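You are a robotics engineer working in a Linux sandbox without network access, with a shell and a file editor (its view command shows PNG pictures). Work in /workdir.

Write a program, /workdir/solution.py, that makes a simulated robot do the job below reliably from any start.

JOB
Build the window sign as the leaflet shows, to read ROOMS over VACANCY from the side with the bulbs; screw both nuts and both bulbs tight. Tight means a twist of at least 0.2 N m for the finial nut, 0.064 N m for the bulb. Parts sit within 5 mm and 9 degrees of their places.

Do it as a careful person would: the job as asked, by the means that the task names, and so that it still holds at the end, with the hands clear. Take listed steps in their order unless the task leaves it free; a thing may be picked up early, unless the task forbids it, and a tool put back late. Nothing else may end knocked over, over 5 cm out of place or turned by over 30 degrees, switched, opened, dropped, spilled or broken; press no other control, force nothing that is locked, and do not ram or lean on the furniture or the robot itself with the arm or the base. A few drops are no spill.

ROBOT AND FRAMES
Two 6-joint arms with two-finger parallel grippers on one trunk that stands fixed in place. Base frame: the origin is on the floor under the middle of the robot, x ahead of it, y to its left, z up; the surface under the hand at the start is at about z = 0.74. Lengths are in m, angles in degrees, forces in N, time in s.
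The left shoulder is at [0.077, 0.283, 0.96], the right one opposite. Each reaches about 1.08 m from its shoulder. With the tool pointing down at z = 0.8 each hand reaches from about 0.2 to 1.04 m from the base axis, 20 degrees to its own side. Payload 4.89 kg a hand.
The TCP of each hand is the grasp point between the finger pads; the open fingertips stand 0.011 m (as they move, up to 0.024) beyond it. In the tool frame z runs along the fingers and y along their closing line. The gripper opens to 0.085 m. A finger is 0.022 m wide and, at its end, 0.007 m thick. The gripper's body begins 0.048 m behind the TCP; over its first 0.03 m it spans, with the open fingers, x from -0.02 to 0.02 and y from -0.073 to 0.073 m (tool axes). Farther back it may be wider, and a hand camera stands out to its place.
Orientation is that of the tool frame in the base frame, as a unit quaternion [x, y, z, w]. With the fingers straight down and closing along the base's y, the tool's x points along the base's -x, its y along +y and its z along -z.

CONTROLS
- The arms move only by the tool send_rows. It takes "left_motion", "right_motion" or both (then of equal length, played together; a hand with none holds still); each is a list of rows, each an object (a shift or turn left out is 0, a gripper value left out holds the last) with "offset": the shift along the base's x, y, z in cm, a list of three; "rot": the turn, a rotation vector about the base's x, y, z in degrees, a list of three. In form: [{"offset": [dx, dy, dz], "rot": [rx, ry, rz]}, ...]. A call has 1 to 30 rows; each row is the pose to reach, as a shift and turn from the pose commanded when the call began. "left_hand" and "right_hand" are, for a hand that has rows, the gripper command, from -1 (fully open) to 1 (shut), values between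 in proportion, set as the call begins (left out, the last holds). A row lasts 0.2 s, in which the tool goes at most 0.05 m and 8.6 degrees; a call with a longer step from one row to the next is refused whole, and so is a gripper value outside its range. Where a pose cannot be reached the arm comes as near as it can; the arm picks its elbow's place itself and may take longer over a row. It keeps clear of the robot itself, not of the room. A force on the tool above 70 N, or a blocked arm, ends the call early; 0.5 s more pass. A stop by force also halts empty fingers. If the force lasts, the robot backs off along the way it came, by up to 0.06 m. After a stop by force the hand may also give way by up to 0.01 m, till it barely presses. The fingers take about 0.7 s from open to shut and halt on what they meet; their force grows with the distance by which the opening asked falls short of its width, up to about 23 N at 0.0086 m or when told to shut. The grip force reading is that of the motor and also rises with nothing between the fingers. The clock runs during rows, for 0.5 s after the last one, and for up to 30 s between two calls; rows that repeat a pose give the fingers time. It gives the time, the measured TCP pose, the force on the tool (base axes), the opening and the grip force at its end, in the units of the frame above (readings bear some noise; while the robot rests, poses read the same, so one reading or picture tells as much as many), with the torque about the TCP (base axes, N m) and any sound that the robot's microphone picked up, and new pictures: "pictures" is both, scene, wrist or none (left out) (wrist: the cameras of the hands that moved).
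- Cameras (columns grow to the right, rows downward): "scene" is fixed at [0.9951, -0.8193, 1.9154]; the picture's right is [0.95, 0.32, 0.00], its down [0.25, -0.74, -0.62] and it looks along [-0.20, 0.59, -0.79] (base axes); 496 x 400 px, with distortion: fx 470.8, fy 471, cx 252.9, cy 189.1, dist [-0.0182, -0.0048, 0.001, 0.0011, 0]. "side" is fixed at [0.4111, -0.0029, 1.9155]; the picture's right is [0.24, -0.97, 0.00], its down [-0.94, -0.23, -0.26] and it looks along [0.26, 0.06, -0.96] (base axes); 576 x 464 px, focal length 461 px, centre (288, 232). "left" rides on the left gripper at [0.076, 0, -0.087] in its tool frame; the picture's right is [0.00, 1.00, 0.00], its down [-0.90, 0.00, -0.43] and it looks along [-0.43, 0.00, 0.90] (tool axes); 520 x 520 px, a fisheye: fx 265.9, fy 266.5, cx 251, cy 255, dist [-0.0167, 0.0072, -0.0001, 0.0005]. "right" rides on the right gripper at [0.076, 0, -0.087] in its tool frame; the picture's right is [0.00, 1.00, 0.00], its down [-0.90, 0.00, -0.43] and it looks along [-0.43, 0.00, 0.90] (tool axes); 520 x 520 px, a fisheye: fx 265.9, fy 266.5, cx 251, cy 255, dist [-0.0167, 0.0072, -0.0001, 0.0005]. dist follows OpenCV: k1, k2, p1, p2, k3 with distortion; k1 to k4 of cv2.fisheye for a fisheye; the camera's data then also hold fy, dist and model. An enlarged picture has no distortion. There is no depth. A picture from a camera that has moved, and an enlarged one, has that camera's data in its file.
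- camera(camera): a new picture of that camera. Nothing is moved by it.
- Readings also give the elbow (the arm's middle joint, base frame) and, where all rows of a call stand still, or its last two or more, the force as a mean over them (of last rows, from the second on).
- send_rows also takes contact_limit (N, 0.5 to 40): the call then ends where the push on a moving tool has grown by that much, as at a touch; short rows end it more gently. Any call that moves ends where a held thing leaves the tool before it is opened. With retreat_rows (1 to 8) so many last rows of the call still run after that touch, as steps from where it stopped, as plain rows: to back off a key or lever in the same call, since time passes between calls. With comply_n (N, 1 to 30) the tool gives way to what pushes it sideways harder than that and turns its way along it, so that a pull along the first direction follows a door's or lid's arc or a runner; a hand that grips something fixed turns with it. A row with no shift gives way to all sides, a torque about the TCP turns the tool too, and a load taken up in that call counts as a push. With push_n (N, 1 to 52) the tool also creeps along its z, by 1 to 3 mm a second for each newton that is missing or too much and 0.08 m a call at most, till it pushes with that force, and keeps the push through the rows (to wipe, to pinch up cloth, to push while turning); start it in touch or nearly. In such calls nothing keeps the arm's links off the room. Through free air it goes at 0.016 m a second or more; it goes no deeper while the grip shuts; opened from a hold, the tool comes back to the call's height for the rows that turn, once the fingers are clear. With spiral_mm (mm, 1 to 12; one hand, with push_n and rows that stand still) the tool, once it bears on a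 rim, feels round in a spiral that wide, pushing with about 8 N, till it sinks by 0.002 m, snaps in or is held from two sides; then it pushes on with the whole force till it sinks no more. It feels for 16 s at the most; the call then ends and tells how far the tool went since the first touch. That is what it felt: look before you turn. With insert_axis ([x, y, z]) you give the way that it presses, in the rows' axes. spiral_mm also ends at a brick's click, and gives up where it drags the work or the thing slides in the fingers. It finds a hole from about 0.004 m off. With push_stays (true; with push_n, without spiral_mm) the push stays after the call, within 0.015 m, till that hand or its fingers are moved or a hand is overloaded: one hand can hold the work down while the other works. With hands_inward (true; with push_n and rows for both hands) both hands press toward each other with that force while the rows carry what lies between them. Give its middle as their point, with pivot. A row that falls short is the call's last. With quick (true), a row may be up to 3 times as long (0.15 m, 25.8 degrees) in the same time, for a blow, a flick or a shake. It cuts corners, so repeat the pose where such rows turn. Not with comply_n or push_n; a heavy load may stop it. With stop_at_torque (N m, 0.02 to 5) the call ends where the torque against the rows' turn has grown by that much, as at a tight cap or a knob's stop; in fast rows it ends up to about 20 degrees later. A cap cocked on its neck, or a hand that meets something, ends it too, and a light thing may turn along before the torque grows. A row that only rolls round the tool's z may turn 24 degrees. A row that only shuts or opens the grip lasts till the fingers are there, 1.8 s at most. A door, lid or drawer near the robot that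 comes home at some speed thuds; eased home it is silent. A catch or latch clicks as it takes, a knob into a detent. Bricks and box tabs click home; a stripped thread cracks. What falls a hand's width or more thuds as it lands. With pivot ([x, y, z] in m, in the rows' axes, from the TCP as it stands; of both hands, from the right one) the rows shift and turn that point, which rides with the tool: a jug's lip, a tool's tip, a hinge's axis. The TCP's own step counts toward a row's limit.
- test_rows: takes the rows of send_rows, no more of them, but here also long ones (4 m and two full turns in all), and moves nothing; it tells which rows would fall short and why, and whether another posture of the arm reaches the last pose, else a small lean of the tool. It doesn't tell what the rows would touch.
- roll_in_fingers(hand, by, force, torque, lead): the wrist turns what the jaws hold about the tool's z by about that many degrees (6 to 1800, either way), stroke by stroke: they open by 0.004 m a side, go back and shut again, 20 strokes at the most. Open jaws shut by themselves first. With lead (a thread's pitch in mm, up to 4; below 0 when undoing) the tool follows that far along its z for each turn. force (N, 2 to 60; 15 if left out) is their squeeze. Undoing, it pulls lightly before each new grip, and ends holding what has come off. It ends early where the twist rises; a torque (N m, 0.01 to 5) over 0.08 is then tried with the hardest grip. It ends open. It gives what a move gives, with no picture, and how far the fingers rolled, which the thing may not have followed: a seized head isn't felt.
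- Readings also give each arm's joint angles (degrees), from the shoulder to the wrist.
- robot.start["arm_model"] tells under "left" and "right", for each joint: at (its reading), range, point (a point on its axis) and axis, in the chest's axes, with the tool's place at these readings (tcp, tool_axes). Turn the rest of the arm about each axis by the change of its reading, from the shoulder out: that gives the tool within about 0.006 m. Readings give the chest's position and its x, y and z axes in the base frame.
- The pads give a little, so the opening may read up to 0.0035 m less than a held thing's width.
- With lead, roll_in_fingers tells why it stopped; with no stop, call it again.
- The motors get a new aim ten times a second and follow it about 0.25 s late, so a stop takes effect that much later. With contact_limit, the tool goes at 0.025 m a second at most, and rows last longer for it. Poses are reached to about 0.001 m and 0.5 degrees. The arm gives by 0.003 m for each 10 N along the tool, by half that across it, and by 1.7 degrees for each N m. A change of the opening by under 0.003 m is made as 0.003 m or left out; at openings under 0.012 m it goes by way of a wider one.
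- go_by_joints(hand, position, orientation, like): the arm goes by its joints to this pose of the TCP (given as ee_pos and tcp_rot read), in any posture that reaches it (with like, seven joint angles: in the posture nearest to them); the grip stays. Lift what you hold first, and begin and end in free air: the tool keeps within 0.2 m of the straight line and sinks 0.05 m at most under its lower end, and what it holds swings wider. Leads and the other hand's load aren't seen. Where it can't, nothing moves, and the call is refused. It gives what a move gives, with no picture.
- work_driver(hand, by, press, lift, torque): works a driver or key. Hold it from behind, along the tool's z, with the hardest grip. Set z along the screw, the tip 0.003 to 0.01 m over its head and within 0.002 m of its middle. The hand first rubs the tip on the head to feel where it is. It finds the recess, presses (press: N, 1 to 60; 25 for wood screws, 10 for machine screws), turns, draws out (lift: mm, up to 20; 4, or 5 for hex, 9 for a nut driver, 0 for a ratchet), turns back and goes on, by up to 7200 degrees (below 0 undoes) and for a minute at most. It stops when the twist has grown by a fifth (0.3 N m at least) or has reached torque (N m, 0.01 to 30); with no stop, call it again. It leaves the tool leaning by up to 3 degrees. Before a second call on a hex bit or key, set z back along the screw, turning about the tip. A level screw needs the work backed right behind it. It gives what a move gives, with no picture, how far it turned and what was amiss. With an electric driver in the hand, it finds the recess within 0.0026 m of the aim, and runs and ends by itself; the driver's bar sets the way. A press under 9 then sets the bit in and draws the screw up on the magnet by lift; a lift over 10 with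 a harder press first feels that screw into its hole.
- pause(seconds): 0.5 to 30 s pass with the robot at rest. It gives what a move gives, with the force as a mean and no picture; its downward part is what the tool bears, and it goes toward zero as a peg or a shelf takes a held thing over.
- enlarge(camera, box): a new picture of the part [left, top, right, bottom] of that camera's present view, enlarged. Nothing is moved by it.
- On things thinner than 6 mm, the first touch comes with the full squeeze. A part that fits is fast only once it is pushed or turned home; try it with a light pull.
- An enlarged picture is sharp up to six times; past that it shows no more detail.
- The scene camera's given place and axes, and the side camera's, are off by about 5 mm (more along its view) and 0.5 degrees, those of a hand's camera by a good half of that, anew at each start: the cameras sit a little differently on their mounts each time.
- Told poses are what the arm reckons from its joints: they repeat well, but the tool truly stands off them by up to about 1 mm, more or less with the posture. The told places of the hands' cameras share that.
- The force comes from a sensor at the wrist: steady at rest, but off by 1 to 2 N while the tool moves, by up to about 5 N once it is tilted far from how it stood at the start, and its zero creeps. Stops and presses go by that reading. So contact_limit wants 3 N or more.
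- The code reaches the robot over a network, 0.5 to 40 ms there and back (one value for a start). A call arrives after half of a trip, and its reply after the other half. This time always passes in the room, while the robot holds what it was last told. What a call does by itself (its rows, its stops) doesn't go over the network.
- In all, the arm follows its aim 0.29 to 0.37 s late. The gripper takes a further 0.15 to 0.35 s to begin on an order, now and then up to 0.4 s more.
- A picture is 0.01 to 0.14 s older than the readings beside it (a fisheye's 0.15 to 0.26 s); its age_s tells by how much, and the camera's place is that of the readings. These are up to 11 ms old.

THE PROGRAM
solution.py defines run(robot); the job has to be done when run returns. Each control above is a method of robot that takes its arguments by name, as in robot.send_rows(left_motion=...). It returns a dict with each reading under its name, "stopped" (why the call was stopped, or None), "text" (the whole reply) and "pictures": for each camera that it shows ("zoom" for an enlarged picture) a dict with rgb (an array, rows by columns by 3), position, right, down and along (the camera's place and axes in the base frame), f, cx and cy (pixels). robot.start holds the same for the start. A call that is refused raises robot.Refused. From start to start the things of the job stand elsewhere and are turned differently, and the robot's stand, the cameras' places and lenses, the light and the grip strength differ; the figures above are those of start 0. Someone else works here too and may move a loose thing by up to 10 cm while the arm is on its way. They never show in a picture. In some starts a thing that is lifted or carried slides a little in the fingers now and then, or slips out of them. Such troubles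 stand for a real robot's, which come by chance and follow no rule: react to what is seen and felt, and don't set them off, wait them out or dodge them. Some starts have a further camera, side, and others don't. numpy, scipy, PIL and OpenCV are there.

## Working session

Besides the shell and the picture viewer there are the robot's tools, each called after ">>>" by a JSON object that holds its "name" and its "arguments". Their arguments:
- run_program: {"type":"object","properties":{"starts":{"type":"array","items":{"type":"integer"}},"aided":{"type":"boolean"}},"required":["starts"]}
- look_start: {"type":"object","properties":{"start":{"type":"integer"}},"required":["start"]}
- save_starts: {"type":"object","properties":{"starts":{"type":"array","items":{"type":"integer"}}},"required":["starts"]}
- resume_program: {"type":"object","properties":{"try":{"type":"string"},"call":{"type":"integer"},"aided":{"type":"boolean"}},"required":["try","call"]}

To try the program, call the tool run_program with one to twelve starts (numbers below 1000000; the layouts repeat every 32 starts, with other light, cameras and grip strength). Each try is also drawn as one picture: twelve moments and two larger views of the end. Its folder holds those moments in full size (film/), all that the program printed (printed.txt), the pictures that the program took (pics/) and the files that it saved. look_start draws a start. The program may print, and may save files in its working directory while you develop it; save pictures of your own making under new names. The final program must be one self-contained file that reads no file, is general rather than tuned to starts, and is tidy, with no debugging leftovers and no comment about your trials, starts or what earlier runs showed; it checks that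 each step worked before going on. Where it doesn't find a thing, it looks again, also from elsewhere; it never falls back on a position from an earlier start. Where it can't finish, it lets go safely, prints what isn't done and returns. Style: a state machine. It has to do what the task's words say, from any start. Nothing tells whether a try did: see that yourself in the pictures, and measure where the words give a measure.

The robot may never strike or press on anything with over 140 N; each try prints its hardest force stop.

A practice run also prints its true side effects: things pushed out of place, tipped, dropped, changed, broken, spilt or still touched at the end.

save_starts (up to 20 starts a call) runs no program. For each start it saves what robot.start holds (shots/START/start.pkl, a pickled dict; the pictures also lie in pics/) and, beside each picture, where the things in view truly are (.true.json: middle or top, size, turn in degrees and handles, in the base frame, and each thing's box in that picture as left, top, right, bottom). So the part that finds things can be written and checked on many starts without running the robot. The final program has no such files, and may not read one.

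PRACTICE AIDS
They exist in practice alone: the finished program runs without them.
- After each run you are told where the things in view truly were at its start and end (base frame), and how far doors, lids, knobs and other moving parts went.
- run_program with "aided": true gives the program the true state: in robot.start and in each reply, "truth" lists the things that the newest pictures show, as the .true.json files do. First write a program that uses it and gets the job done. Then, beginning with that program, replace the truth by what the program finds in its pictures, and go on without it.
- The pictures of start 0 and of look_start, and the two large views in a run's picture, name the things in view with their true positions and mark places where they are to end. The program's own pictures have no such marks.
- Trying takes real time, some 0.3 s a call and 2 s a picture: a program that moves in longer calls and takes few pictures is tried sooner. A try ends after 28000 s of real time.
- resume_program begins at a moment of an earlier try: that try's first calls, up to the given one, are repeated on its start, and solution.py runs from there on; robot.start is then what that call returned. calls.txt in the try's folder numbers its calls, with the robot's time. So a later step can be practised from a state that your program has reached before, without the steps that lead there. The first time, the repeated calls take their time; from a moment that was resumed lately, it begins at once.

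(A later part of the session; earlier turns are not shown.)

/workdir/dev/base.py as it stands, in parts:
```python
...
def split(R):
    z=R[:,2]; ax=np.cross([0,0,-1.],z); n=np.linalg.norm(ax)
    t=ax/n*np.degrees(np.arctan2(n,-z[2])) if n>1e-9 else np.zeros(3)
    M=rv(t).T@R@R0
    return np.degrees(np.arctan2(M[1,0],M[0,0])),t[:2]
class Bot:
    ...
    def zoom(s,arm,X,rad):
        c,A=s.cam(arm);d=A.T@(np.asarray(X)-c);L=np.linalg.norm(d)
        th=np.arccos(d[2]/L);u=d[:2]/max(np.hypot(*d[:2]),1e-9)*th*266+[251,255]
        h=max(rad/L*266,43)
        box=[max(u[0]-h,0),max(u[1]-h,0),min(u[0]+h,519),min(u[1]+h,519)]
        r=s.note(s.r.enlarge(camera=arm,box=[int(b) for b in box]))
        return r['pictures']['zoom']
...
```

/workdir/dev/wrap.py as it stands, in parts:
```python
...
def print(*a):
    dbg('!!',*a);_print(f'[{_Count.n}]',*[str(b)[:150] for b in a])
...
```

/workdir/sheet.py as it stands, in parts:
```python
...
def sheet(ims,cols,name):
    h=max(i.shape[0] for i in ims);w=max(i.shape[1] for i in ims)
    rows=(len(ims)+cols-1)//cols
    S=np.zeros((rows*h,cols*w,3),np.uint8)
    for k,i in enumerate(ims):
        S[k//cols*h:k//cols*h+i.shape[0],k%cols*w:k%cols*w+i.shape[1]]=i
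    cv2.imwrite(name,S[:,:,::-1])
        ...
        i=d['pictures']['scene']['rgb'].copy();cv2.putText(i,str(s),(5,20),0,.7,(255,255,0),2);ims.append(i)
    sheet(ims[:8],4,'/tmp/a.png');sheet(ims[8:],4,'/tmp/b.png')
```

>>> {"name": "run_program", "arguments": {"starts": [32], "aided": true}}

```text
start 32: the program ran to its end; ended at 1598 s after 711 calls; force stops 0; side effects: none; picture: runs/018_start32/film.png
truly, at the start (base frame, m): sign foot middle [0.77, 0.009, 0.803], turned -91.0 degrees; letter v tile middle [0.889, 0.152, 0.772], turned -180.0 degrees; letter a tile middle [0.652, 0.193, 0.772], turned -178.0 degrees; letter c tile middle [0.547, 0.409, 0.772], turned -43.0 degrees; letter a tile middle [0.898, 0.071, 0.772], turned 47.0 degrees; letter n tile middle [0.694, 0.534, 0.772], turned 112.0 degrees; letter c tile middle [0.691, 0.332, 0.772], turned 15.0 degrees; letter y tile middle [0.893, 0.348, 0.772], turned 38.0 degrees; top rail middle [0.531, -0.043, 0.75], turned -86.0 degrees; rooms board middle [0.846, -0.365, 0.786], turned -71.0 degrees; pillar middle [0.892, 0.019, 0.773], turned -93.0 degrees; pillar middle [0.676, 0.075, 0.773], turned -4.0 degrees; finial nut middle [0.873, -0.076, 0.754], turned 146.0 degrees; bulb middle [0.637, -0.055, 0.752], turned 144.0 degrees; finial nut middle [0.929, -0.144, 0.754], turned 90.0 degrees; bulb middle [0.648, -0.243, 0.752], turned -174.0 degrees
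truly, at the end (base frame, m): sign foot middle [0.769, 0.009, 0.803], turned -91.0 degrees; letter v tile middle [0.792, 0.144, 0.8], turned -91.0 degrees; letter a tile middle [0.788, 0.009, 0.8], turned -91.0 degrees; letter c tile middle [0.786, -0.082, 0.8], turned -91.0 degrees; letter a tile middle [0.791, 0.098, 0.8], turned -91.0 degrees; letter n tile middle [0.788, -0.037, 0.8], turned -91.0 degrees; letter c tile middle [0.789, 0.053, 0.8], turned -91.0 degrees; letter y tile middle [0.786, -0.127, 0.8], turned -91.0 degrees; top rail middle [0.789, 0.009, 0.844], turned -91.0 degrees; rooms board middle [0.846, -0.365, 0.786], turned -71.0 degrees; pillar middle [0.785, -0.173, 0.801], turned 103.0 degrees; pillar middle [0.793, 0.19, 0.801], turned -45.0 degrees; finial nut middle [0.793, 0.191, 0.876], turned 51.0 degrees; bulb middle [0.733, -0.172, 0.794], turned 112.0 degrees; finial nut middle [0.785, -0.173, 0.868], turned 71.0 degrees; bulb middle [0.741, 0.192, 0.794], turned 175.0 degrees
[516] pick: the nut is not where it was
[617] pick: the nut is not where it was
[665] inspect: the left nut does not sit
[711] inspect: the left nut does not sit
[711] halted
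real 691 calls 711 pics 194
```

```bash
cd /workdir && cut -c1-190 runs/018_start32/log.txt | head -230
```

```text
@0 p0 t0 r0 take_stock  
  found foot [770.35 11.04 802.6] [-0 0 -91.57] 0.51
  found leaflet [1069.88 -44.91 871.11] [-0 -0 -92.17] 0.68
  mount right [-2.34 2.44 4.11] [0.01 -0.36 0.36] 11 [770.7 8.24 739.22] -91.37 0.91
  mount left [-1.82 -0.15 0.6] [-0.14 -0.02 -0.05] 11 [769.59 9.58 739.2] -91.54 0.92
  found board [846.02 -365.71 785.95] [0 0 108.85] 0.78
  found stand [846.33 -365.42 748.01] [-0 -0 109.02] 0.96
  found rail [530.35 -42.62 749.94] [-0 0 93.92] 0.82
  found rack [777.19 352.71 747.94] [-0 0 89.98] 0.81
  found rack [617.19 358.26 748.04] [-0 0 90] 0.74
  found holder [638.06 -395.74 748.03] [0 -0 -179.99] 0.82
  found tile [692.44 534.4 771.98] [-0 0 -67.45] 0.97
  found tile [650.55 192.56 771.98] [-0 -0 2.35] 0.96
  found tile [777.37 380.64 778.02] [0 -0 90.06] 0.96
  found tile [887.89 151.58 771.95] [0 0 0.13] 0.93
  found tile [890.93 349.81 772] [0 -0 38.87] 0.93
  found tile [690.1 333.6 771.96] [-0 0 15.28] 0.89
  found tile [546.42 410.21 772] [-0 -0 -41.88] 0.89
  found tile [897.28 72.27 771.96] [0 0 50.19] 0.79
  found pillar [674.85 76.35 772.94] [0 -0 -0.53] 0.83
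  found pillar [891.47 18.86 772.91] [-0 -0 0.4] 0.76
  found nut [928.76 -144.24 754.29] [0 -0 -0.17] 0.75
  found nut [872.72 -75.32 754.28] [0 -0 -0.22] 0.71
  found bulb [648.08 -243.68 752.84] [92 -1 -0.96] 0.83
  found bulb [636.43 -55.2 752.81] [87.15 -34.71 -33.52] 0.75
  read Y [0 0 180] 0.00 1.04
  read A [0 0 180] 0.49 0.18
  read O [0 0 180] 0.46 0.27
  read V [0 0 180] 0.60 0.28
  read Y [0 0 0] 0.18 0.70
  read C [0 0 0] 0.64 0.28
  read C [0 0 0] 0.29 0.37
  read A [0 0 0] 0.22 0.24
@59 p22 t138 r75 choose  
@59 p22 t138 r75 examine bulb 
  refit bulb [636.43 -55.2 752.81] [-0.98 0.59 -1.33] [0.58 -0.54 0.53] 0.91 T[-1.5 0.4 -0.5] 144/93
@63 p24 t170 r83 plan bulb 
  plan right right bulb 55.45 pick (47.09,[24.02 -22.32 0]) place [732.71 -171.49 776.23] (86.00,[-59.86 4.19 0]) [-3.46 0 28]
@63 p24 t170 r83 pick bulb 
  refit bulb [635.45 -54.61 751.48] [1.12 -0.99 0.07] [0.07 -0.07 0.03] 0.92 T[-0.4 -0.6 -0.4] 144/93
  shut 24.70 [0.02 -0.07 -0.4] [0.7 1 0.1] 40.50
  regard [0.39 0.08 -0.36] [-0.01 -0.24 -0.01] 0.91 0.91 24.70
@72 p26 t186 r88 deliver bulb 
@72 p26 t186 r88 insert bulb 
  regard [0.04 0.06 -0.06] [-0.01 0.08 -0.01] 0.92 0.92 24.70
  sight foot [0.88 -2.21 0.12] 0.08 0.97
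  regard [0.07 -0.02 -0.09] [-0.01 0.04 -0.01] 0.88 0.88 24.70
  sight foot [0.03 -0.04 0.06] 0.01 0.98
  peck (0,0) [0.4 0.18 -11.31]
  lowered 0.76 [-1.3 -0.6 2.8] None
  regard [0.09 0.01 -0.1] [0 0.07 0] 0.92 0.92 24.70
  heights 1.17 1.22
@82 p29 t200 r94 inspect bulb 
  gauge right bulb [-0.83 0.1 8.05] [-0.05 -0.16 -0] 0.71
@86 p31 t207 r98 choose bulb 
@86 p31 t207 r98 tighten bulb 
  sight foot [0.22 0.98 0.09] -0.00 0.78
  screw right 50 -60
  rolled 1069.00 29.00 the twist at the wrist rose to the torque asked for 37.20 [-0.15 -0.06 -0.17] (36.36,[-0.07 -0.14 0])
  sight foot [-0.63 -0.12 0.38] -0.03 0.57
  gauge right bulb [0.21 -0.47 1.09] [0.36 0.1 0] 0.94
@121 p34 t372 r151 choose bulb 
@121 p34 t372 r151 examine bulb 
  refit bulb [648.08 -243.68 752.84] [-0.33 0.34 -1.17] [0.78 -0.02 -0.28] 0.87 T[-0.3 -0.3 -0.3] -174/93
@125 p36 t378 r154 plan bulb 
  plan right left bulb 58.32 pick (88.48,[32.77 -0.87 0]) place [742.64 191.01 776.81] (149.59,[-30.39 -51.74 0]) [-3.46 0 28]
@125 p36 t378 r154 pick bulb 
  refit bulb [647.75 -243.34 751.68] [0.22 -0.11 -0.44] [0.33 -0.01 0.03] 0.95 T[-0 -0.4 -0.8] -174/93
  shut 24.70 [-0.04 0.7 0.38] [0.2 0.6 -0.5] 41.00
  regard [0.77 0.14 0.04] [-0.01 -0.3 -0.01] 0.90 0.90 24.70
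@134 p38 t391 r159 deliver bulb 
@134 p38 t391 r159 insert bulb 
  regard [0.23 0.06 -0.25] [0.01 -0.18 0.02] 0.87 0.87 24.70
  sight foot [1.53 -0.52 0.21] 0.02 0.92
  regard [0.11 -0 -0.16] [0.01 -0.09 0.02] 0.87 0.87 24.70
  sight foot [-0.03 0.05 0.32] 0.00 0.90
  peck (0,0) [0.34 -0.1 -11.52]
  lowered 0.19 [0.9 0.2 0.1] None
  regard [0.1 -0.02 -0.03] [0.01 0.06 0.01] 0.92 0.92 24.70
  heights 0.35 0.38
@145 p41 t406 r165 inspect bulb 
  gauge left bulb [-0.79 -0.63 6.64] [-0.58 -0.2 -0] 0.66
@149 p43 t414 r169 choose bulb 
@149 p43 t414 r169 tighten bulb 
  sight foot [-1.5 1.77 -0.11] 0.06 0.78
  screw left 50 -60
  rolled 1070.00 30.00 the twist at the wrist rose to the torque asked for 36.50 [0.05 0.08 0.31] (37.30,[-0.15 0.07 0])
  sight foot [-0.93 0.26 -0.18] 0.04 0.64
  gauge left bulb [0.05 -0.22 -1.27] [-1.2 -0.45 0] 0.72
@186 p46 t586 r223 choose bulb 
@186 p46 t586 r223 examine tile 
  refit tile [546.42 410.21 772] [-0.3 -0.74 -0.28] [-0 0 -1.01] 0.96 T[-0.9 0.5 -0.3] -43/0
  read C [0 0 0] 0.65 0.23
@190 p48 t592 r226 plan tile C
  plan left tile C 2.48 pick (-42.89,[-0 0 0]) place [787.21 -80.59 768.1] (-91.37,[-0.01 0.01 0]) [0 0 36]
@190 p48 t592 r226 pick tile C
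  refit tile [546.13 409.47 771.72] [0.61 0.48 -0.84] [-0 0 0.01] 0.95 T[-0.3 1 -1.1] -43/0
  shut 13.70 [-0.24 0.15 0.13] [-0.1 -0.4 0.4] 40.20
  regard [-0.22 0.79 0.05] [0.31 -0.06 0.06] 0.83 0.83 13.70
@198 p50 t604 r230 deliver tile C
@198 p50 t604 r230 insert tile C
  regard [-0.07 0.02 -0.04] [0.07 0.01 0.02] 0.83 0.83 13.70
  sight foot [-0.13 0.09 0.05] -0.01 0.85
  regard [-0.13 -0.02 -0.06] [0.01 -0.03 0.06] 0.84 0.84 13.70
  sight foot [0.04 0.11 0.06] -0.02 0.84
  peck (0,0) [0.33 -0.3 -13.79]
  lowered 0.16 [0.1 0 -0.2] None
  regard [-0.1 -0.03 -0.06] [-0.01 -0.01 0.06] 0.88 0.88 13.70
  heights 0.59 0.69
@208 p53 t618 r237 inspect tile C
  gauge tile C [0.19 -0.73 -1.04] [-0.14 -0.01 0.23] 0.93
@211 p55 t622 r240 choose tile C
@211 p55 t622 r240 examine tile 
  refit tile [650.55 192.56 771.98] [0.26 0.58 -0.15] [-0 0 0.11] 0.97 T[-1.2 0.1 -0.2] -178/0
  read A [0 0 0] 0.58 0.08
@215 p57 t630 r243 plan tile A
  plan right tile A 2.05 pick (2.46,[-0 0 0]) place [789.33 9.58 768.18] (88.60,[-0.01 0.01 0]) [0 0 36]
@215 p57 t630 r243 pick tile A
  refit tile [650.82 193.14 771.83] [0.38 -1.15 -1.33] [-0 -0 0.09] 0.87 T[-0.8 -1 -1.5] -178/0
  shut 13.70 [0.11 0.31 0.11] [0.3 0 0.1] 41.30
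  regard [0.15 -0.6 -0.46] [0.22 0.01 -0.1] 0.97 0.97 13.70
@225 p59 t647 r249 deliver tile A
@225 p59 t647 r249 insert tile A
  regard [0.24 -0.04 -0.29] [0.06 -0.05 0.07] 0.97 0.97 13.70
  sight foot [0.74 -1.25 -0.11] -0.04 0.85
  regard [0.09 -0.02 -0.14] [0 -0.09 0.07] 0.97 0.97 13.70
  sight foot [0.03 -0.67 -0.06] -0.01 0.87
  peck (0,0) [-0.09 -1.33 -16.28]
  lowered 0.27 [0 0.2 0.1] None
  regard [0.11 0.02 -0.07] [-0.04 0.02 0.06] 0.96 0.96 13.70
  heights 0.02 0.05
@235 p62 t661 r255 inspect tile A
  gauge tile A [-0.81 -0.68 -0.51] [0 -0.15 -0.18] 0.95
@238 p64 t665 r257 choose tile A
@238 p64 t665 r257 examine tile 
  refit tile [690.1 333.6 771.96] [0.24 -0.3 -0.67] [0 0 -0.29] 0.95 T[-0.7 1.3 -0.7] 15/0
  read C [0 0 0] 0.65 0.22
@243 p66 t677 r261 plan tile C
  plan left tile C 1.71 pick (14.99,[-0 0 0]) place [791.23 52.64 768.01] (-91.45,[-0.01 0.01 0]) [0 0 36]
@243 p66 t677 r261 pick tile C
  refit tile [690.34 333.3 771.29] [-0.04 0.27 -0.35] [-0 -0 -0.01] 0.98 T[-0.7 1.6 -1.1] 15/0
  shut 13.70 [-0 0.23 -0.13] [-0.1 -0.4 0.2] 40.90
  regard [0.09 0.93 -0.11] [-0.32 -0.01 0.18] 0.86 0.86 13.70
@251 p68 t689 r265 deliver tile C
@251 p68 t689 r265 insert tile C
  regard [0.22 0.01 -0.08] [-0.08 0.02 0.05] 0.86 0.86 13.70
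  sight foot [-0.71 1.21 0.02] 0.02 0.85
  regard [0 -0.01 -0.05] [0.01 -0.01 0.03] 0.84 0.84 13.70
  sight foot [0.02 0.41 -0.04] -0.01 0.90
  peck (0,0) [0.35 -0.32 -13.86]
  lowered -0.57 [0.2 -0.3 0.4] None
  regard [-0.02 -0.01 -0.04] [0.05 0.02 -0] 0.89 0.89 13.70
  heights -0.11 -0.08
@261 p71 t703 r271 inspect tile C
  gauge tile C [0.08 -0.72 -1.36] [-0.12 0.04 0.31] 0.94
@264 p73 t708 r273 choose tile C
@264 p73 t708 r273 examine tile 
  refit tile [692.44 534.4 771.98] [0.17 0.18 -0.37] [-0 0 -0.5] 0.95 T[-1.4 0.6 -0.4] 112/0
  read N [0 0 0] 0.68 0.16
@269 p75 t718 r277 plan tile N
  plan left tile N 3.18 pick (112.05,[-0 0 0]) place [788.28 -35.7 768.01] (-91.44,[-0.01 0.01 0]) [0 0 36]
@269 p75 t718 r277 pick tile N
  refit tile [692.61 534.57 771.61] [0.11 0.04 0.2] [-0 0 -0.14] 0.98 T[-1.3 0.6 -0.2] 112/0
  shut 13.70 [-0.12 0.28 0.1] [0.2 -0.2 0.3] 40.90
  regard [4.63 0.39 -5.07] [-0.15 -5.04 0.08] 0.50 0.71 13.70
@277 p77 t729 r281 deliver tile N
@277 p77 t729 r281 insert tile N
  regard [-2.96 0.5 3.29] [0.54 4.17 -0.07] 0.75 0.96 13.70
  sight foot [-0 -0.02 0.01] 0.03 0.87
  regard [0.01 -0.01 0.33] [0.02 0.09 0] 0.92 0.92 13.70
  sight foot [0.02 -0.04 -0.01] -0.01 0.91
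  peck (0,0) [0.86 -0.61 -13.66]
  lowered 0.17 [0.5 -0.3 0] None
  regard [-0.17 -0.01 -0.11] [-0 -0.01 0.01] 0.89 0.89 13.70
  heights 0.49 0.61
@288 p80 t747 r289 inspect tile N
  gauge tile N [-0.04 0.07 -1.25] [-0.33 -0.05 0.26] 0.90
@291 p82 t752 r292 choose tile N
@291 p82 t752 r292 examine tile 
  refit tile [887.89 151.58 771.95] [0.12 0.64 -0.53] [-0 0 -0.02] 0.98 T[-1 0.2 -0.6] -180/0
  read V [0 0 0] 0.74 0.08
@296 p84 t762 r295 plan tile V
  plan left tile V 2.18 pick (0.11,[-0 0 0]) place [792.76 144.18 767.97] (88.58,[-0.01 0.01 0]) [0 0 36]
@296 p84 t762 r295 pick tile V
  refit tile [888.02 152.22 771.42] [-0.11 -0.31 -0.41] [0 0 0.11] 0.94 T[-1.1 -0.1 -1] -180/0
  shut 13.70 [-0.11 -0.31 0.1] [0.3 -0.1 0.6] 41.00
  regard [-0.11 -0.65 0.02] [-0.33 0.01 -0] 0.83 0.83 13.70
@304 p86 t774 r301 deliver tile V
@304 p86 t774 r301 insert tile V
  regard [0.1 -0.02 -0.08] [-0.02 0.04 -0.03] 0.84 0.84 13.70
  sight foot [-0.24 0.11 -0.08] 0.00 0.88
  regard [-0.01 0 -0.06] [0.01 0.02 -0.04] 0.83 0.83 13.70
  sight foot [0.12 0.02 0.12] -0.03 0.90
  peck (0,0) [0.27 -0.68 -13.37]
  lowered 0.25 [-0.1 -0.1 0.6] None
  regard [-0.02 0.02 -0.08] [0.04 0.02 -0.05] 0.90 0.90 13.70
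  heights 1.05 1.11
@314 p89 t788 r308 inspect tile V
  gauge tile V [-0.55 0.56 -1.21] [-0.11 -0.02 0.14] 0.93
@317 p91 t792 r310 choose tile V
@317 p91 t792 r310 examine tile 
  refit tile [890.93 349.81 772] [1 -0.03 -0.32] [0 0 -1] 0.94 T[-1.1 1.8 -0.3] 38/0
  read Y [0 0 0] 0.75 0.12
@322 p93 t801 r313 plan tile Y
  plan left tile Y 17.20 pick (37.87,[0 0 -0]) place [785.82 -125.6 768.06] (-91.45,[-0.01 0.01 0]) [0 0 36]
@322 p93 t801 r313 pick tile Y
  refit tile [891.93 349.78 771.68] [-0.14 0.21 -0.53] [-0 -0 -0.08] 0.92 T[-1.2 2 -0.8] 38/0
  shut 13.70 [0.31 -0.29 -0.34] [-0.1 -0.2 0.3] 40.90
  regard [0.1 0.87 -0.11] [0.09 0.03 0.11] 0.88 0.88 13.70
@330 p95 t812 r317 deliver tile Y
@330 p95 t812 r317 insert tile Y
  regard [0.11 -0.03 -0.51] [0 0.18 -0.01] 0.92 0.92 13.70
  sight foot [0.41 0.95 -0.13] 0.02 0.78
  regard [-0.08 -0 -0.42] [-0 0.06 -0.02] 0.94 0.94 13.70
  sight foot [0.02 -0.02 -0.06] 0.00 0.90
  peck (0,0) [0.46 -0.33 -14.2]
  lowered 0.10 [-0.1 -0.2 0.4] None
  regard [-0.24 0.02 -0.48] [0.01 0.02 -0.02] 0.91 0.91 13.70
  heights 0.83 0.96
@341 p98 t829 r325 inspect tile Y
  gauge tile Y [1.31 0.15 -1.44] [-0.32 -0.08 0.14] 0.91
@345 p100 t835 r328 choose tile Y
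@345 p100 t835 r328 examine tile 
  refit tile [897.28 72.27 771.96] [-0.24 0.44 -0.21] [0 0 -2.71] 0.98 T[-1 1.7 -0.3] 47/0
  read A [0 0 0] 0.20 0.17
  refit tile [897.04 72.7 771.75] [-0.14 0.08 -0.72] [-0 0 0.02] 0.98 T[-1.1 1.8 -1] 47/0
  read A [0 0 0] 0.22 0.16
@355 p103 t859 r336 plan tile 
  plan left None 13.01 pick (47.50,[-0 0 0]) place [632 -15 740] (0.00,[0 -0 0]) [0 0 36]
@355 p103 t859 r336 pick tile 
```

View /workdir/runs/018_start32/film.png

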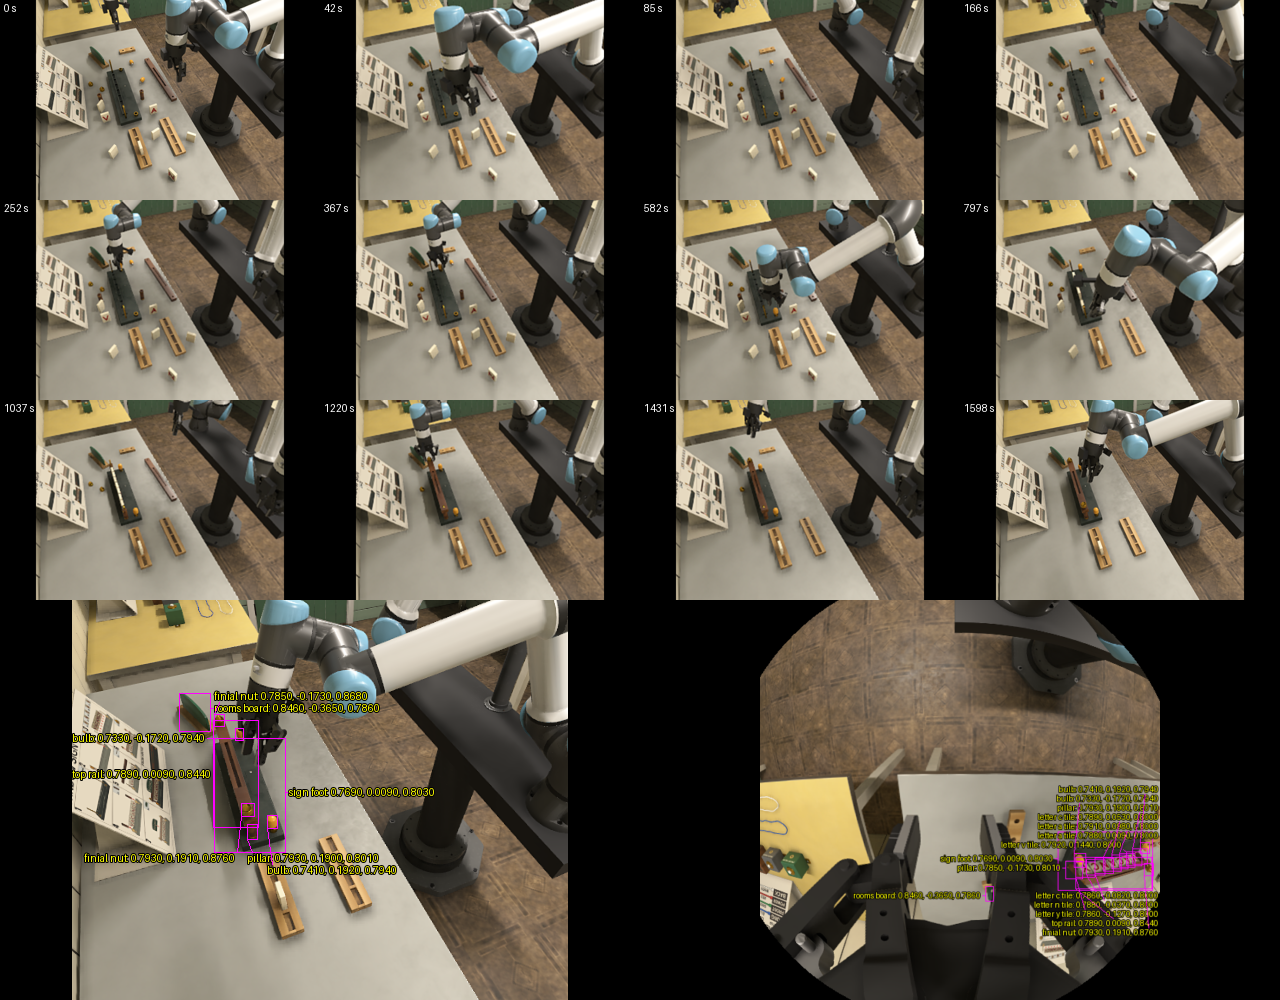

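```bash
cd /workdir && cut -c1-170 runs/018_start32/log.txt | sed -n '231,500p'; head -3 runs/018_start32/calls.txt | cut -c1-200; sed -n '58,64p' runs/018_start32/calls.txt | cut -c1-140; ls runs/018_start32/pics | head -8;  ls runs/018_start32/pics | wc -l
```

```text
  refit tile [896.9 72.78 771.03] [0.11 -0.06 -0.17] [0 0 0.1] 0.94 T[-1 1.7 -1.1] 47/0
  shut 13.70 [-0.52 -0.32 -0.26] [-0.3 -0.1 -0.2] 41.10
  regard [-0.18 0.86 -0.06] [-0.18 0.07 0.14] 0.85 0.85 13.70
@363 p105 t872 r341 deliver tile 
@363 p105 t872 r341 set_down tile 
  regard [0.02 -0.01 -0.06] [-0.06 0.06 0.04] 0.86 0.86 13.70
@372 p107 t886 r347 choose tile 
@372 p107 t886 r347 examine tile 
  refit tile [632 -15 772] [-0.01 0.42 -0.8] [-0 0 -0.2] 0.97 T[-0 1.4 -0.8] 0/0
  read A [0 0 0] 0.63 0.07
@376 p109 t891 r349 plan tile A
  plan left tile A 2.09 pick (-0.20,[-0 0 0]) place [791.85 100.26 767.83] (-91.43,[-0.01 0.01 0]) [0 0 36]
@376 p109 t891 r350 pick tile A
  refit tile [631.99 -14.58 771.2] [0.04 0.14 -0.22] [-0 0 0.53] 0.95 T[0 1.6 -1] 0/0
  shut 13.70 [0.17 -0.45 -0.07] [0.4 -0.4 0.3] 40.90
  regard [-0 0.7 0.03] [0.15 0 0.05] 0.79 0.79 13.70
@384 p111 t902 r354 deliver tile A
@384 p111 t902 r354 insert tile A
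  regard [0.19 0.06 -0.03] [0.19 -0.04 0.02] 0.84 0.84 13.70
  sight foot [-0.3 0.01 0.02] -0.00 0.74
  regard [0.05 -0.01 -0.04] [0.02 0.01 0.03] 0.85 0.85 13.70
  sight foot [-0.14 0.01 -0.23] 0.02 0.66
  peck (0,0) [0.66 0.12 -13.93]
  lowered -0.31 [-0.2 -1.3 -0.6] None
  regard [-0.81 0.06 -2.08] [0.03 -1.52 -0.09] 0.71 0.91 13.70
  heights 1.88 2.85
@394 p114 t916 r361 inspect tile A
  gauge tile A [1.7 0.35 -0.65] [-0.21 -0.02 0.2] 0.88
@397 p116 t921 r364 choose tile A
@397 p116 t921 r364 examine pillar 
  refit pillar [674.85 76.35 772.94] [0.02 0.19 -0.21] [-0 0 -0.01] 0.84 T[-1.1 1.5 -0.3] -4/0
@401 p118 t927 r367 plan pillar 
  plan left left pillar 15.52 pick (-17.27,[-0 0 0]) place [793.68 192.25 767.6] (61.70,[-0.01 0.01 0]) [0 0 40]
@401 p118 t927 r372 pick pillar 
  refit pillar [674.86 76.54 772.73] [0.13 -0.21 -0.41] [-0 0 0.01] 0.87 T[-1 1.3 -0.7] -4/0
  shut 20.90 [-0.6 -0.73 0.11] [-0.3 -0.4 0.2] 40.40
  regard [-0.73 0.02 -1.81] [0.25 0.1 -0] 0.43 0.86 20.90
@409 p120 t941 r377 deliver pillar 
@409 p120 t941 r377 insert pillar 
  regard [-0.02 -0.06 0.07] [0.07 0.06 -0] 0.79 0.79 20.90
  sight foot [0.12 -1.28 0.04] -0.02 0.78
  regard [-0.06 0.03 0.05] [-0.04 -0.01 0] 0.79 0.79 20.90
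  sight foot [-0.04 0.05 0.01] 0.00 0.79
  peck (0,0) [0.18 0.06 -102.56]
  lowered -0.11 [0.1 -0.1 0.6] None
  regard [0.03 -0.02 0.04] [-0.04 -0.01 0] 0.82 0.82 20.90
  heights -0.13 -0.08
@420 p123 t958 r385 inspect pillar 
  gauge left pillar [0.14 -0.33 -0.82] [-0.15 0 0] 0.80
@423 p125 t963 r388 choose pillar 
@423 p125 t963 r388 examine pillar 
  refit pillar [891.47 18.86 772.91] [-0.34 1.56 -0.12] [0 0 -0.03] 0.86 T[-0.9 1.4 -0.2] -93/0
@427 p127 t968 r391 plan pillar 
  plan right right pillar 28.42 pick (-119.40,[13.07 -7.36 0]) place [784.65 -172.87 767.71] (-74.27,[14.43 4.07 -0]) [-1.04 0 40.14]
@427 p127 t968 r393 pick pillar 
  refit pillar [891.12 20.42 772.79] [1.26 -1.1 -1.31] [-0 -0 0.1] 0.79 T[0.4 0.3 -1.5] -93/0
  shut 20.90 [-0.58 0.1 0.24] [0.8 -0.7 0.5] 41.30
  regard [0.1 0.1 -0.28] [-0 0.18 -0] 0.88 0.88 20.90
@438 p129 t990 r401 deliver pillar 
@438 p129 t990 r401 insert pillar 
  regard [0.13 0.02 -0.07] [0.05 -0.06 0.01] 0.82 0.82 20.90
  sight foot [0.78 -0.67 -0.01] 0.05 0.75
  regard [0.07 0.01 -0.21] [-0 -0.05 -0] 0.84 0.84 20.90
  sight foot [0.09 0.23 0.07] 0.04 0.71
  peck (0,0) [0.66 -0.84 -104.22]
  lowered 97.42 [-0.2 0.7 1]  the force on the tool changed by as muc
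  regard [0.13 -0 -0.15] [-0.04 -0.01 -0.01] 0.83 0.83 20.90
  sight foot [-0.01 0.08 0.07] 0.01 0.70
  peck (0,0) [0.44 0.55 -103.71]
  lowered 96.97 [0.1 -0.1 0.4]  the force on the tool changed by as muc
  regard [0.05 0.03 -0.14] [-0.02 -0.03 -0] 0.79 0.79 20.90
  sight foot [-0.06 0.03 0.04] -0.02 0.69
  peck (0.90,0) [-0.89 -0.03 -104]
  lowered 97.47 [0 0.1 1.1]  the force on the tool changed by as muc
  regard [0.05 0.03 -0.11] [-0.03 -0.03 -0.01] 0.80 0.80 20.90
  sight foot [0.02 0.1 0.13] -0.01 0.67
  peck (-0.90,0) [-0.33 -1.07 -104.19]
  lowered -0.23 [0.6 0 0.4] None
  regard [0.1 -0 -0.1] [-0.01 -0.05 -0] 0.84 0.84 20.90
  heights -0.02 0.03
@465 p135 t1027 r419 inspect pillar 
  gauge right pillar [0.56 -0.15 -0.71] [0.05 -0.08 -0] 0.86
@468 p137 t1032 r421 choose pillar 
@468 p137 t1032 r421 examine rail 
  refit rail [530.35 -42.62 749.94] [0.41 -0.33 -0.3] [0 -0 -0.09] 0.99 T[-0.2 0 -0.4] -86/0
@472 p139 t1037 r425 plan rail 
  plan left rail 2.51 pick (-86.17,[-0 -0 0]) place [789.79 8.86 833.98] (-91.36,[-0.01 0.01 0]) [0 0 2]
@472 p139 t1037 r425 pick rail 
  refit rail [530.76 -42.95 749.63] [-0.33 0.05 0.51] [0 -0 0.01] 0.97 T[-0.6 0.1 0.1] -86/0
  shut 31.90 [-0.23 -0.9 -0.05] [0.4 -0.4 0.5] 40.30
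  regard [-0.32 0.14 0.17] [0.02 -0.12 0.24] 0.97 0.97 31.90
@482 p141 t1055 r431 deliver rail 
@482 p141 t1055 r431 insert rail 
  regard [-0.12 -0.06 0.08] [-0 0.1 0.03] 0.98 0.98 31.90
  sight foot [-0.62 0.01 0.02] -0.01 0.86
  regard [-0.01 -0.02 -0.01] [0 -0.07 -0] 0.98 0.98 31.90
  sight foot [0.03 -0.01 -0.01] -0.03 0.92
  peck (0,0) [0.41 -0.01 -36.6]
  lowered 17.83 [0.5 -0.5 2.1]  the force on the tool changed by as muc
  lowered 17.83 [-0.5 -3.3 2.2] the force on the tool changed by as much
  lowered 17.73 [-0.7 -3.1 2.5] the force on the tool changed by as much
  lowered 17.93 [-0.5 -0.4 2.1] the force on the tool changed by as much
  lowered 17.93 [-0.5 -0.1 2.3] the force on the tool changed by as much
  lowered -0.17 [0.5 -0.3 0.5] None
  regard [-0 -0.04 -0.15] [0 0.22 -0.12] 0.96 0.96 31.90
  heights -0.30 0.58
@502 p144 t1082 r446 inspect rail 
  gauge rail [-0.21 0.08 -1.8] [0.07 0.04 0.19] 0.96
@505 p146 t1087 r449 choose rail 
@505 p146 t1087 r449 examine nut 
  refit nut [872.72 -75.32 754.28] [-0.43 1.05 -0.01] [-0 0 0.05] 0.89 T[-0.7 1.7 0.3] 146/0
@511 p148 t1100 r454 plan nut 
  plan right right nut 10.74 pick (146.12,[-0 0 0]) place [784.74 -173.08 859.02] (4.33,[-0.01 0.01 0]) [0 0 7]
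@511 p148 t1100 r455 pick nut 
  refit nut [872.28 -74.27 754.26] [0.45 -0.47 -1.37] [0 0 0.03] 0.33 T[-0.3 1.3 -1.1] 146/0
!! pick: the nut is not where it was
@516 p149 t1114 r458 recover nut 
  gone ()
@525 p153 t1134 r466 choose nut 
@525 p153 t1134 r466 examine nut 
  refit nut [928.76 -144.24 754.29] [0.23 -0.24 0.02] [-0 -0 0.06] 0.92 T[-0 -0.5 0.3] 90/0
@530 p155 t1143 r470 plan nut 
  plan right right nut 20.77 pick (4.57,[-0 -0 0]) place [784.74 -173.08 859.02] (4.33,[-0.01 0.01 0]) [0 0 7]
@530 p155 t1143 r470 pick nut 
  refit nut [928.99 -144.48 754.31] [0.07 -0.2 -0.57] [0 0 -0.02] 0.93 T[0.1 -0.7 -0.3] 90/0
  shut 27.00 [-0.26 -0.12 0.23] [0.2 -0.6 -0.1] 40.50
  regard [0.31 0.13 -0.21] [0.02 -0.04 0] 0.96 0.96 27.00
@538 p157 t1154 r475 deliver nut 
@538 p157 t1154 r475 insert nut 
  regard [0.03 -0.01 -0.01] [0.03 -0.12 0] 0.95 0.95 27.00
  sight foot [0.03 -0.93 -0.01] -0.04 0.69
  regard [-0 0.04 0.01] [0.02 -0.07 0] 0.88 0.88 27.00
  sight foot [0.75 0.1 0.01] 0.03 0.71
  peck (0,0) [0.31 -0.72 -13.33]
  lowered 2.03 [-0.1 0.5 1.2]  the force on the tool changed by as muc
  lowered 2.03 [-2.6 2.8 4.4] None
  lowered 2.03 [-1.3 -0.5 4.5] None
  lowered 2.03 [0.4 2.5 4] None
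  lowered 2.03 [-1.4 -0.4 4.3] None
  lowered 2.03 [-1.1 -1.3 4.2] None
  regard [0.06 -0.01 -0.04] [0.02 -0.02 0] 0.95 0.95 27.00
  heights 2.15 2.24
@559 p160 t1180 r488 inspect nut 
  gauge right nut [-0.09 -0.09 6.68] [-0.02 -0.17 0] 0.87
@562 p162 t1183 r490 choose nut 
@562 p162 t1183 r490 tighten nut 
  sight foot [0.19 0.16 -0.01] 0.02 0.78
  screw right 360 220
  rolled 2152.00 62.00 the twist at the wrist rose to the torque asked for 39.90 [-0.11 -0.55 -0.63] (-107.57,[0.07 -0.09 0])
  sight foot [0.01 0.06 -0.06] -0.01 0.59
  gauge right nut [0.07 -0.37 -0.41] [0.17 0.15 0] 0.88
@609 p165 t1431 r618 choose nut 
@609 p165 t1431 r618 examine nut 
  refit nut [872.28 -74.27 754.26] [0.64 -1.51 0.12] [-0 -0 0.01] 0.89 T[-0.1 0.2 0.4] 146/0
@615 p167 t1444 r622 plan nut 
  plan right left nut 42.53 pick (-54.97,[12.28 8.61 -0]) place [794.63 190.2 858.89] (-115.95,[13.48 -6.56 0]) [0 0 7]
@615 p167 t1444 r623 pick nut 
  refit nut [872.93 -75.78 754.38] [0.04 0.01 -0.08] [-0 0 0] 0.31 T[-0 0.2 0.3] 146/0
!! pick: the nut is not where it was
@617 p168 t1449 r625 recover nut 
  gone ()
@627 p172 t1475 r634 choose nut 
@627 p172 t1475 r634 examine nut 
  refit nut [872.93 -75.78 754.38] [-0.03 0.29 0.13] [-0 0 0.01] 0.88 T[-0.1 0.5 0.5] 146/0
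@632 p174 t1485 r638 plan nut 
  plan right left nut 47.49 pick (121.55,[12.78 7.85 -0]) place [794.63 190.2 858.89] (34.05,[8.39 -12.42 0]) [0 0 7]
@632 p174 t1485 r639 pick nut 
  refit nut [872.9 -75.48 754.51] [0.36 -0.12 -0.77] [-0 0 -0.02] 0.92 T[0.3 0.4 -0.3] 146/0
  shut 27.00 [-0.02 -0.27 -0.15] [0.6 -0.8 0] 40.60
  regard [0.5 0.13 -0.07] [-0.01 0.15 0] 0.93 0.93 27.00
@641 p176 t1502 r644 deliver nut 
@641 p176 t1502 r644 insert nut 
  regard [-0.14 0.04 0.27] [0 -0.08 -0] 0.92 0.92 27.00
  sight foot [-0.44 -0.21 -0.03] 0.02 0.79
  regard [-0.03 0.02 0.06] [0.01 0.04 -0] 0.93 0.93 27.00
  sight foot [0.02 0 0] 0.00 0.78
  peck (0,0) [-0.43 -0.22 -13.27]
  lowered 1.62 [0.2 -0.6 1]  the force on the tool changed by as muc
  lowered 1.62 [0.3 -0.6 3.1] None
  lowered 1.62 [-0.2 0 3.1] None
  lowered 1.62 [0 0.1 3.3] None
  lowered 1.62 [0.1 0 3.3] None
  lowered 1.62 [0.2 0.3 3.5] None
  regard [0.12 -0.08 -0.13] [-0 0.07 0] 0.92 0.92 27.00
  heights 1.99 2.10
@662 p179 t1529 r658 inspect nut 
  gauge left nut [0.21 -0.77 8.16] [1.18 0.01 -0] 0.87
!! inspect: the left nut does not sit
@665 p181 t1531 r660 recover nut 
  gone ()
@675 p185 t1552 r668 choose nut 
@675 p185 t1552 r668 examine nut 
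  refit nut [793.45 189.8 876.32] [0.14 1.59 -0.05] [-0 0 -0.16] 0.91 T[-0.4 1.4 0.3] 59/0
@679 p187 t1561 r672 plan nut 
  plan left left nut 8.80 pick (-1.34,[-0.03 -1.17 0]) place [794.22 189.99 858.86] (-10.59,[-0.01 0.01 0]) [0 0 7]
@679 p187 t1561 r672 pick nut 
  refit nut [793.59 191.39 876.26] [-0.11 -0 -0.65] [-0 0 -0.31] 0.90 T[-0.5 1.4 -0.4] 59/0
  shut 27.00 [-0.23 -0.49 0.36] [0 -2.7 0.5] 41.40
  regard [-0.43 0.06 -0.62] [-0 0.26 0] 0.91 0.91 27.00
@687 p189 t1571 r676 deliver nut 
@687 p189 t1571 r676 insert nut 
  regard [0.06 -0 -0.27] [0 0.32 -0] 0.93 0.93 27.00
  sight foot [-1.14 1.36 -0.03] 0.09 0.74
  regard [0.07 0.01 -0.06] [-0.01 0.14 0] 0.94 0.94 27.00
  sight foot [-0.1 -0.04 -0.04] 0.04 0.80
  peck (0,0) [0.29 -0.8 -11.8]
  lowered 2.24 [-0.7 0.4 1.3] the force on the tool changed by as much
  lowered 2.24 [-1.4 0.3 4.1] None
  lowered 2.24 [-1.3 0.1 4.7] None
  lowered 2.24 [-1.5 0.3 4.6] None
  lowered 2.24 [2.1 -1 4.4] None
  lowered 2.24 [-1.4 0.2 4.3] None
  regard [0.09 -0.03 -0.04] [-0.02 0.03 0] 0.95 0.95 27.00
  heights 1.95 2.09
@708 p192 t1595 r688 inspect nut 
  gauge left nut [-0.13 -0.33 7.03] [0.39 -0.32 -0] 0.87
!! inspect: the left nut does not sit
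@711 p194 t1598 r691 recover nut 
!! halted
1 3.5 s send_rows
2 6.0 s send_rows
3 6.0 s enlarge
58 137.7 s send_rows
59 137.7 s enlarge
60 166.4 s send_rows
61 166.4 s enlarge
62 169.7 s send_rows
63 169.7 s enlarge
64 174.4 s send_rows
000_left.json
000_left.png
000_right.json
000_right.png
000_scene.json
000_scene.png
000_side.json
000_side.png
396
```

```bash
cd /workdir && ls runs/018_start32/pics | grep zoom.png | tr '\n' ' ' | cut -c1-900; cat sheet.py; cat > zp.py <<'E'
# zp.py RUN cols scale call call ... -> /tmp/a.png
import sys,glob,os
from sheet import *
run=glob.glob(f'/workdir/runs/{sys.argv[1]}*')[0];cols=int(sys.argv[2]);sc=float(sys.argv[3]);ims=[]
allf={int(os.path.basename(f).split('_')[0]):f for f in glob.glob(f'{run}/pics/*zoom.png')}
for a in sys.argv[4:]:
    lo,hi=(map(int,a.split(':')) if ':' in a else (int(a),int(a)))
    for n in sorted(allf):
        if lo<=n<=hi:
            i=cv2.imread(allf[n])[:,:,::-1].copy()
            if sc!=1:i=cv2.resize(i,None,fx=sc,fy=sc,interpolation=cv2.INTER_AREA)
            cv2.putText(i,str(n),(5,18),0,.55,(255,0,255),2);ims.append(i)
print(len(ims));sheet(ims,cols,'/tmp/a.png')
E
```

```text
004_zoom.png 006_zoom.png 009_zoom.png 011_zoom.png 015_zoom.png 019_zoom.png 023_zoom.png 027_zoom.png 032_zoom.png 035_zoom.png 037_zoom.png 040_zoom.png 044_zoom.png 048_zoom.png 052_zoom.png 056_zoom.png 060_zoom.png 062_zoom.png 066_zoom.png 070_zoom.png 073_zoom.png 076_zoom.png 079_zoom.png 081_zoom.png 085_zoom.png 091_zoom.png 094_zoom.png 096_zoom.png 099_zoom.png 103_zoom.png 107_zoom.png 109_zoom.png 149_zoom.png 151_zoom.png 153_zoom.png 155_zoom.png 158_zoom.png 165_zoom.png 168_zoom.png 170_zoom.png 173_zoom.png 177_zoom.png 181_zoom.png 185_zoom.png 222_zoom.png 224_zoom.png 226_zoom.png 228_zoom.png 230_zoom.png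 236_zoom.png 238_zoom.png 240_zoom.png 244_zoom.png 248_zoom.png 250_zoom.png 252_zoom.png 254_zoom.png 258_zoom.png 265_zoom.png 267_zoom.png 269_zoom.png 272_zoom.png 276_zoom.png 278_zoom.png 281_zoom.png 283_zoom.png 286_zoom.png 292_zoom.png 294_zoom.png 296
import pickle,sys,cv2,numpy as np
def sheet(ims,cols,name):
    h=max(i.shape[0] for i in ims);w=max(i.shape[1] for i in ims)
    rows=(len(ims)+cols-1)//cols
    S=np.zeros((rows*h,cols*w,3),np.uint8)
    for k,i in enumerate(ims):
        S[k//cols*h:k//cols*h+i.shape[0],k%cols*w:k%cols*w+i.shape[1]]=i
    cv2.imwrite(name,S[:,:,::-1])
if __name__=='__main__':
    ims=[]
    for s in range(16):
        d=pickle.load(open(f'shots/{s}/start.pkl','rb'))
        print(s,{c:(p['rgb'].shape,np.round(p['position'],2).tolist(),p['f']) for c,p in d['pictures'].items() if c in('scene','side','left')})
        i=d['pictures']['scene']['rgb'].copy();cv2.putText(i,str(s),(5,20),0,.7,(255,255,0),2);ims.append(i)
    sheet(ims[:8],4,'/tmp/a.png');sheet(ims[8:],4,'/tmp/b.png')
```

```bash
cd /workdir && cat > zp.py <<'E'
# zp.py RUN cols scale p p a:b ... -> /tmp/a.png   (p = ordinal of the enlarged picture; overlay if saved)
import sys,glob,os
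from sheet import *
run=glob.glob(f'/workdir/runs/{sys.argv[1]}*')[0];cols=int(sys.argv[2]);sc=float(sys.argv[3]);ims=[]
allf=sorted(glob.glob(f'{run}/pics/*zoom.png'),key=lambda f:int(os.path.basename(f).split('_')[0]))
off=int(open(f'{run}/offset.txt').read()) if os.path.exists(f'{run}/offset.txt') else 0
for a in sys.argv[4:]:
    raw=a.endswith('r');a=a.rstrip('r')
    lo,hi=(map(int,a.split(':')) if ':' in a else (int(a),int(a)))
    for n in range(lo,hi+1):
        for f in (not raw and sorted(glob.glob(f'{run}/ov{n:04d}*.jpg'))) or [allf[n-1-off]]:
            i=cv2.imread(f)[:,:,::-1].copy()
            if sc!=1:i=cv2.resize(i,None,fx=sc,fy=sc,interpolation=cv2.INTER_AREA)
            cv2.putText(i,os.path.basename(f)[2:-4] if 'ov' in os.path.basename(f) else str(n),(5,18),0,.55,(255,0,255),2);ims.append(i)
print(len(ims));sheet(ims,cols,'/tmp/a.png')
E
python zp.py 018 3 0.8 149 168 77 78 114 120
```

```text
6
```

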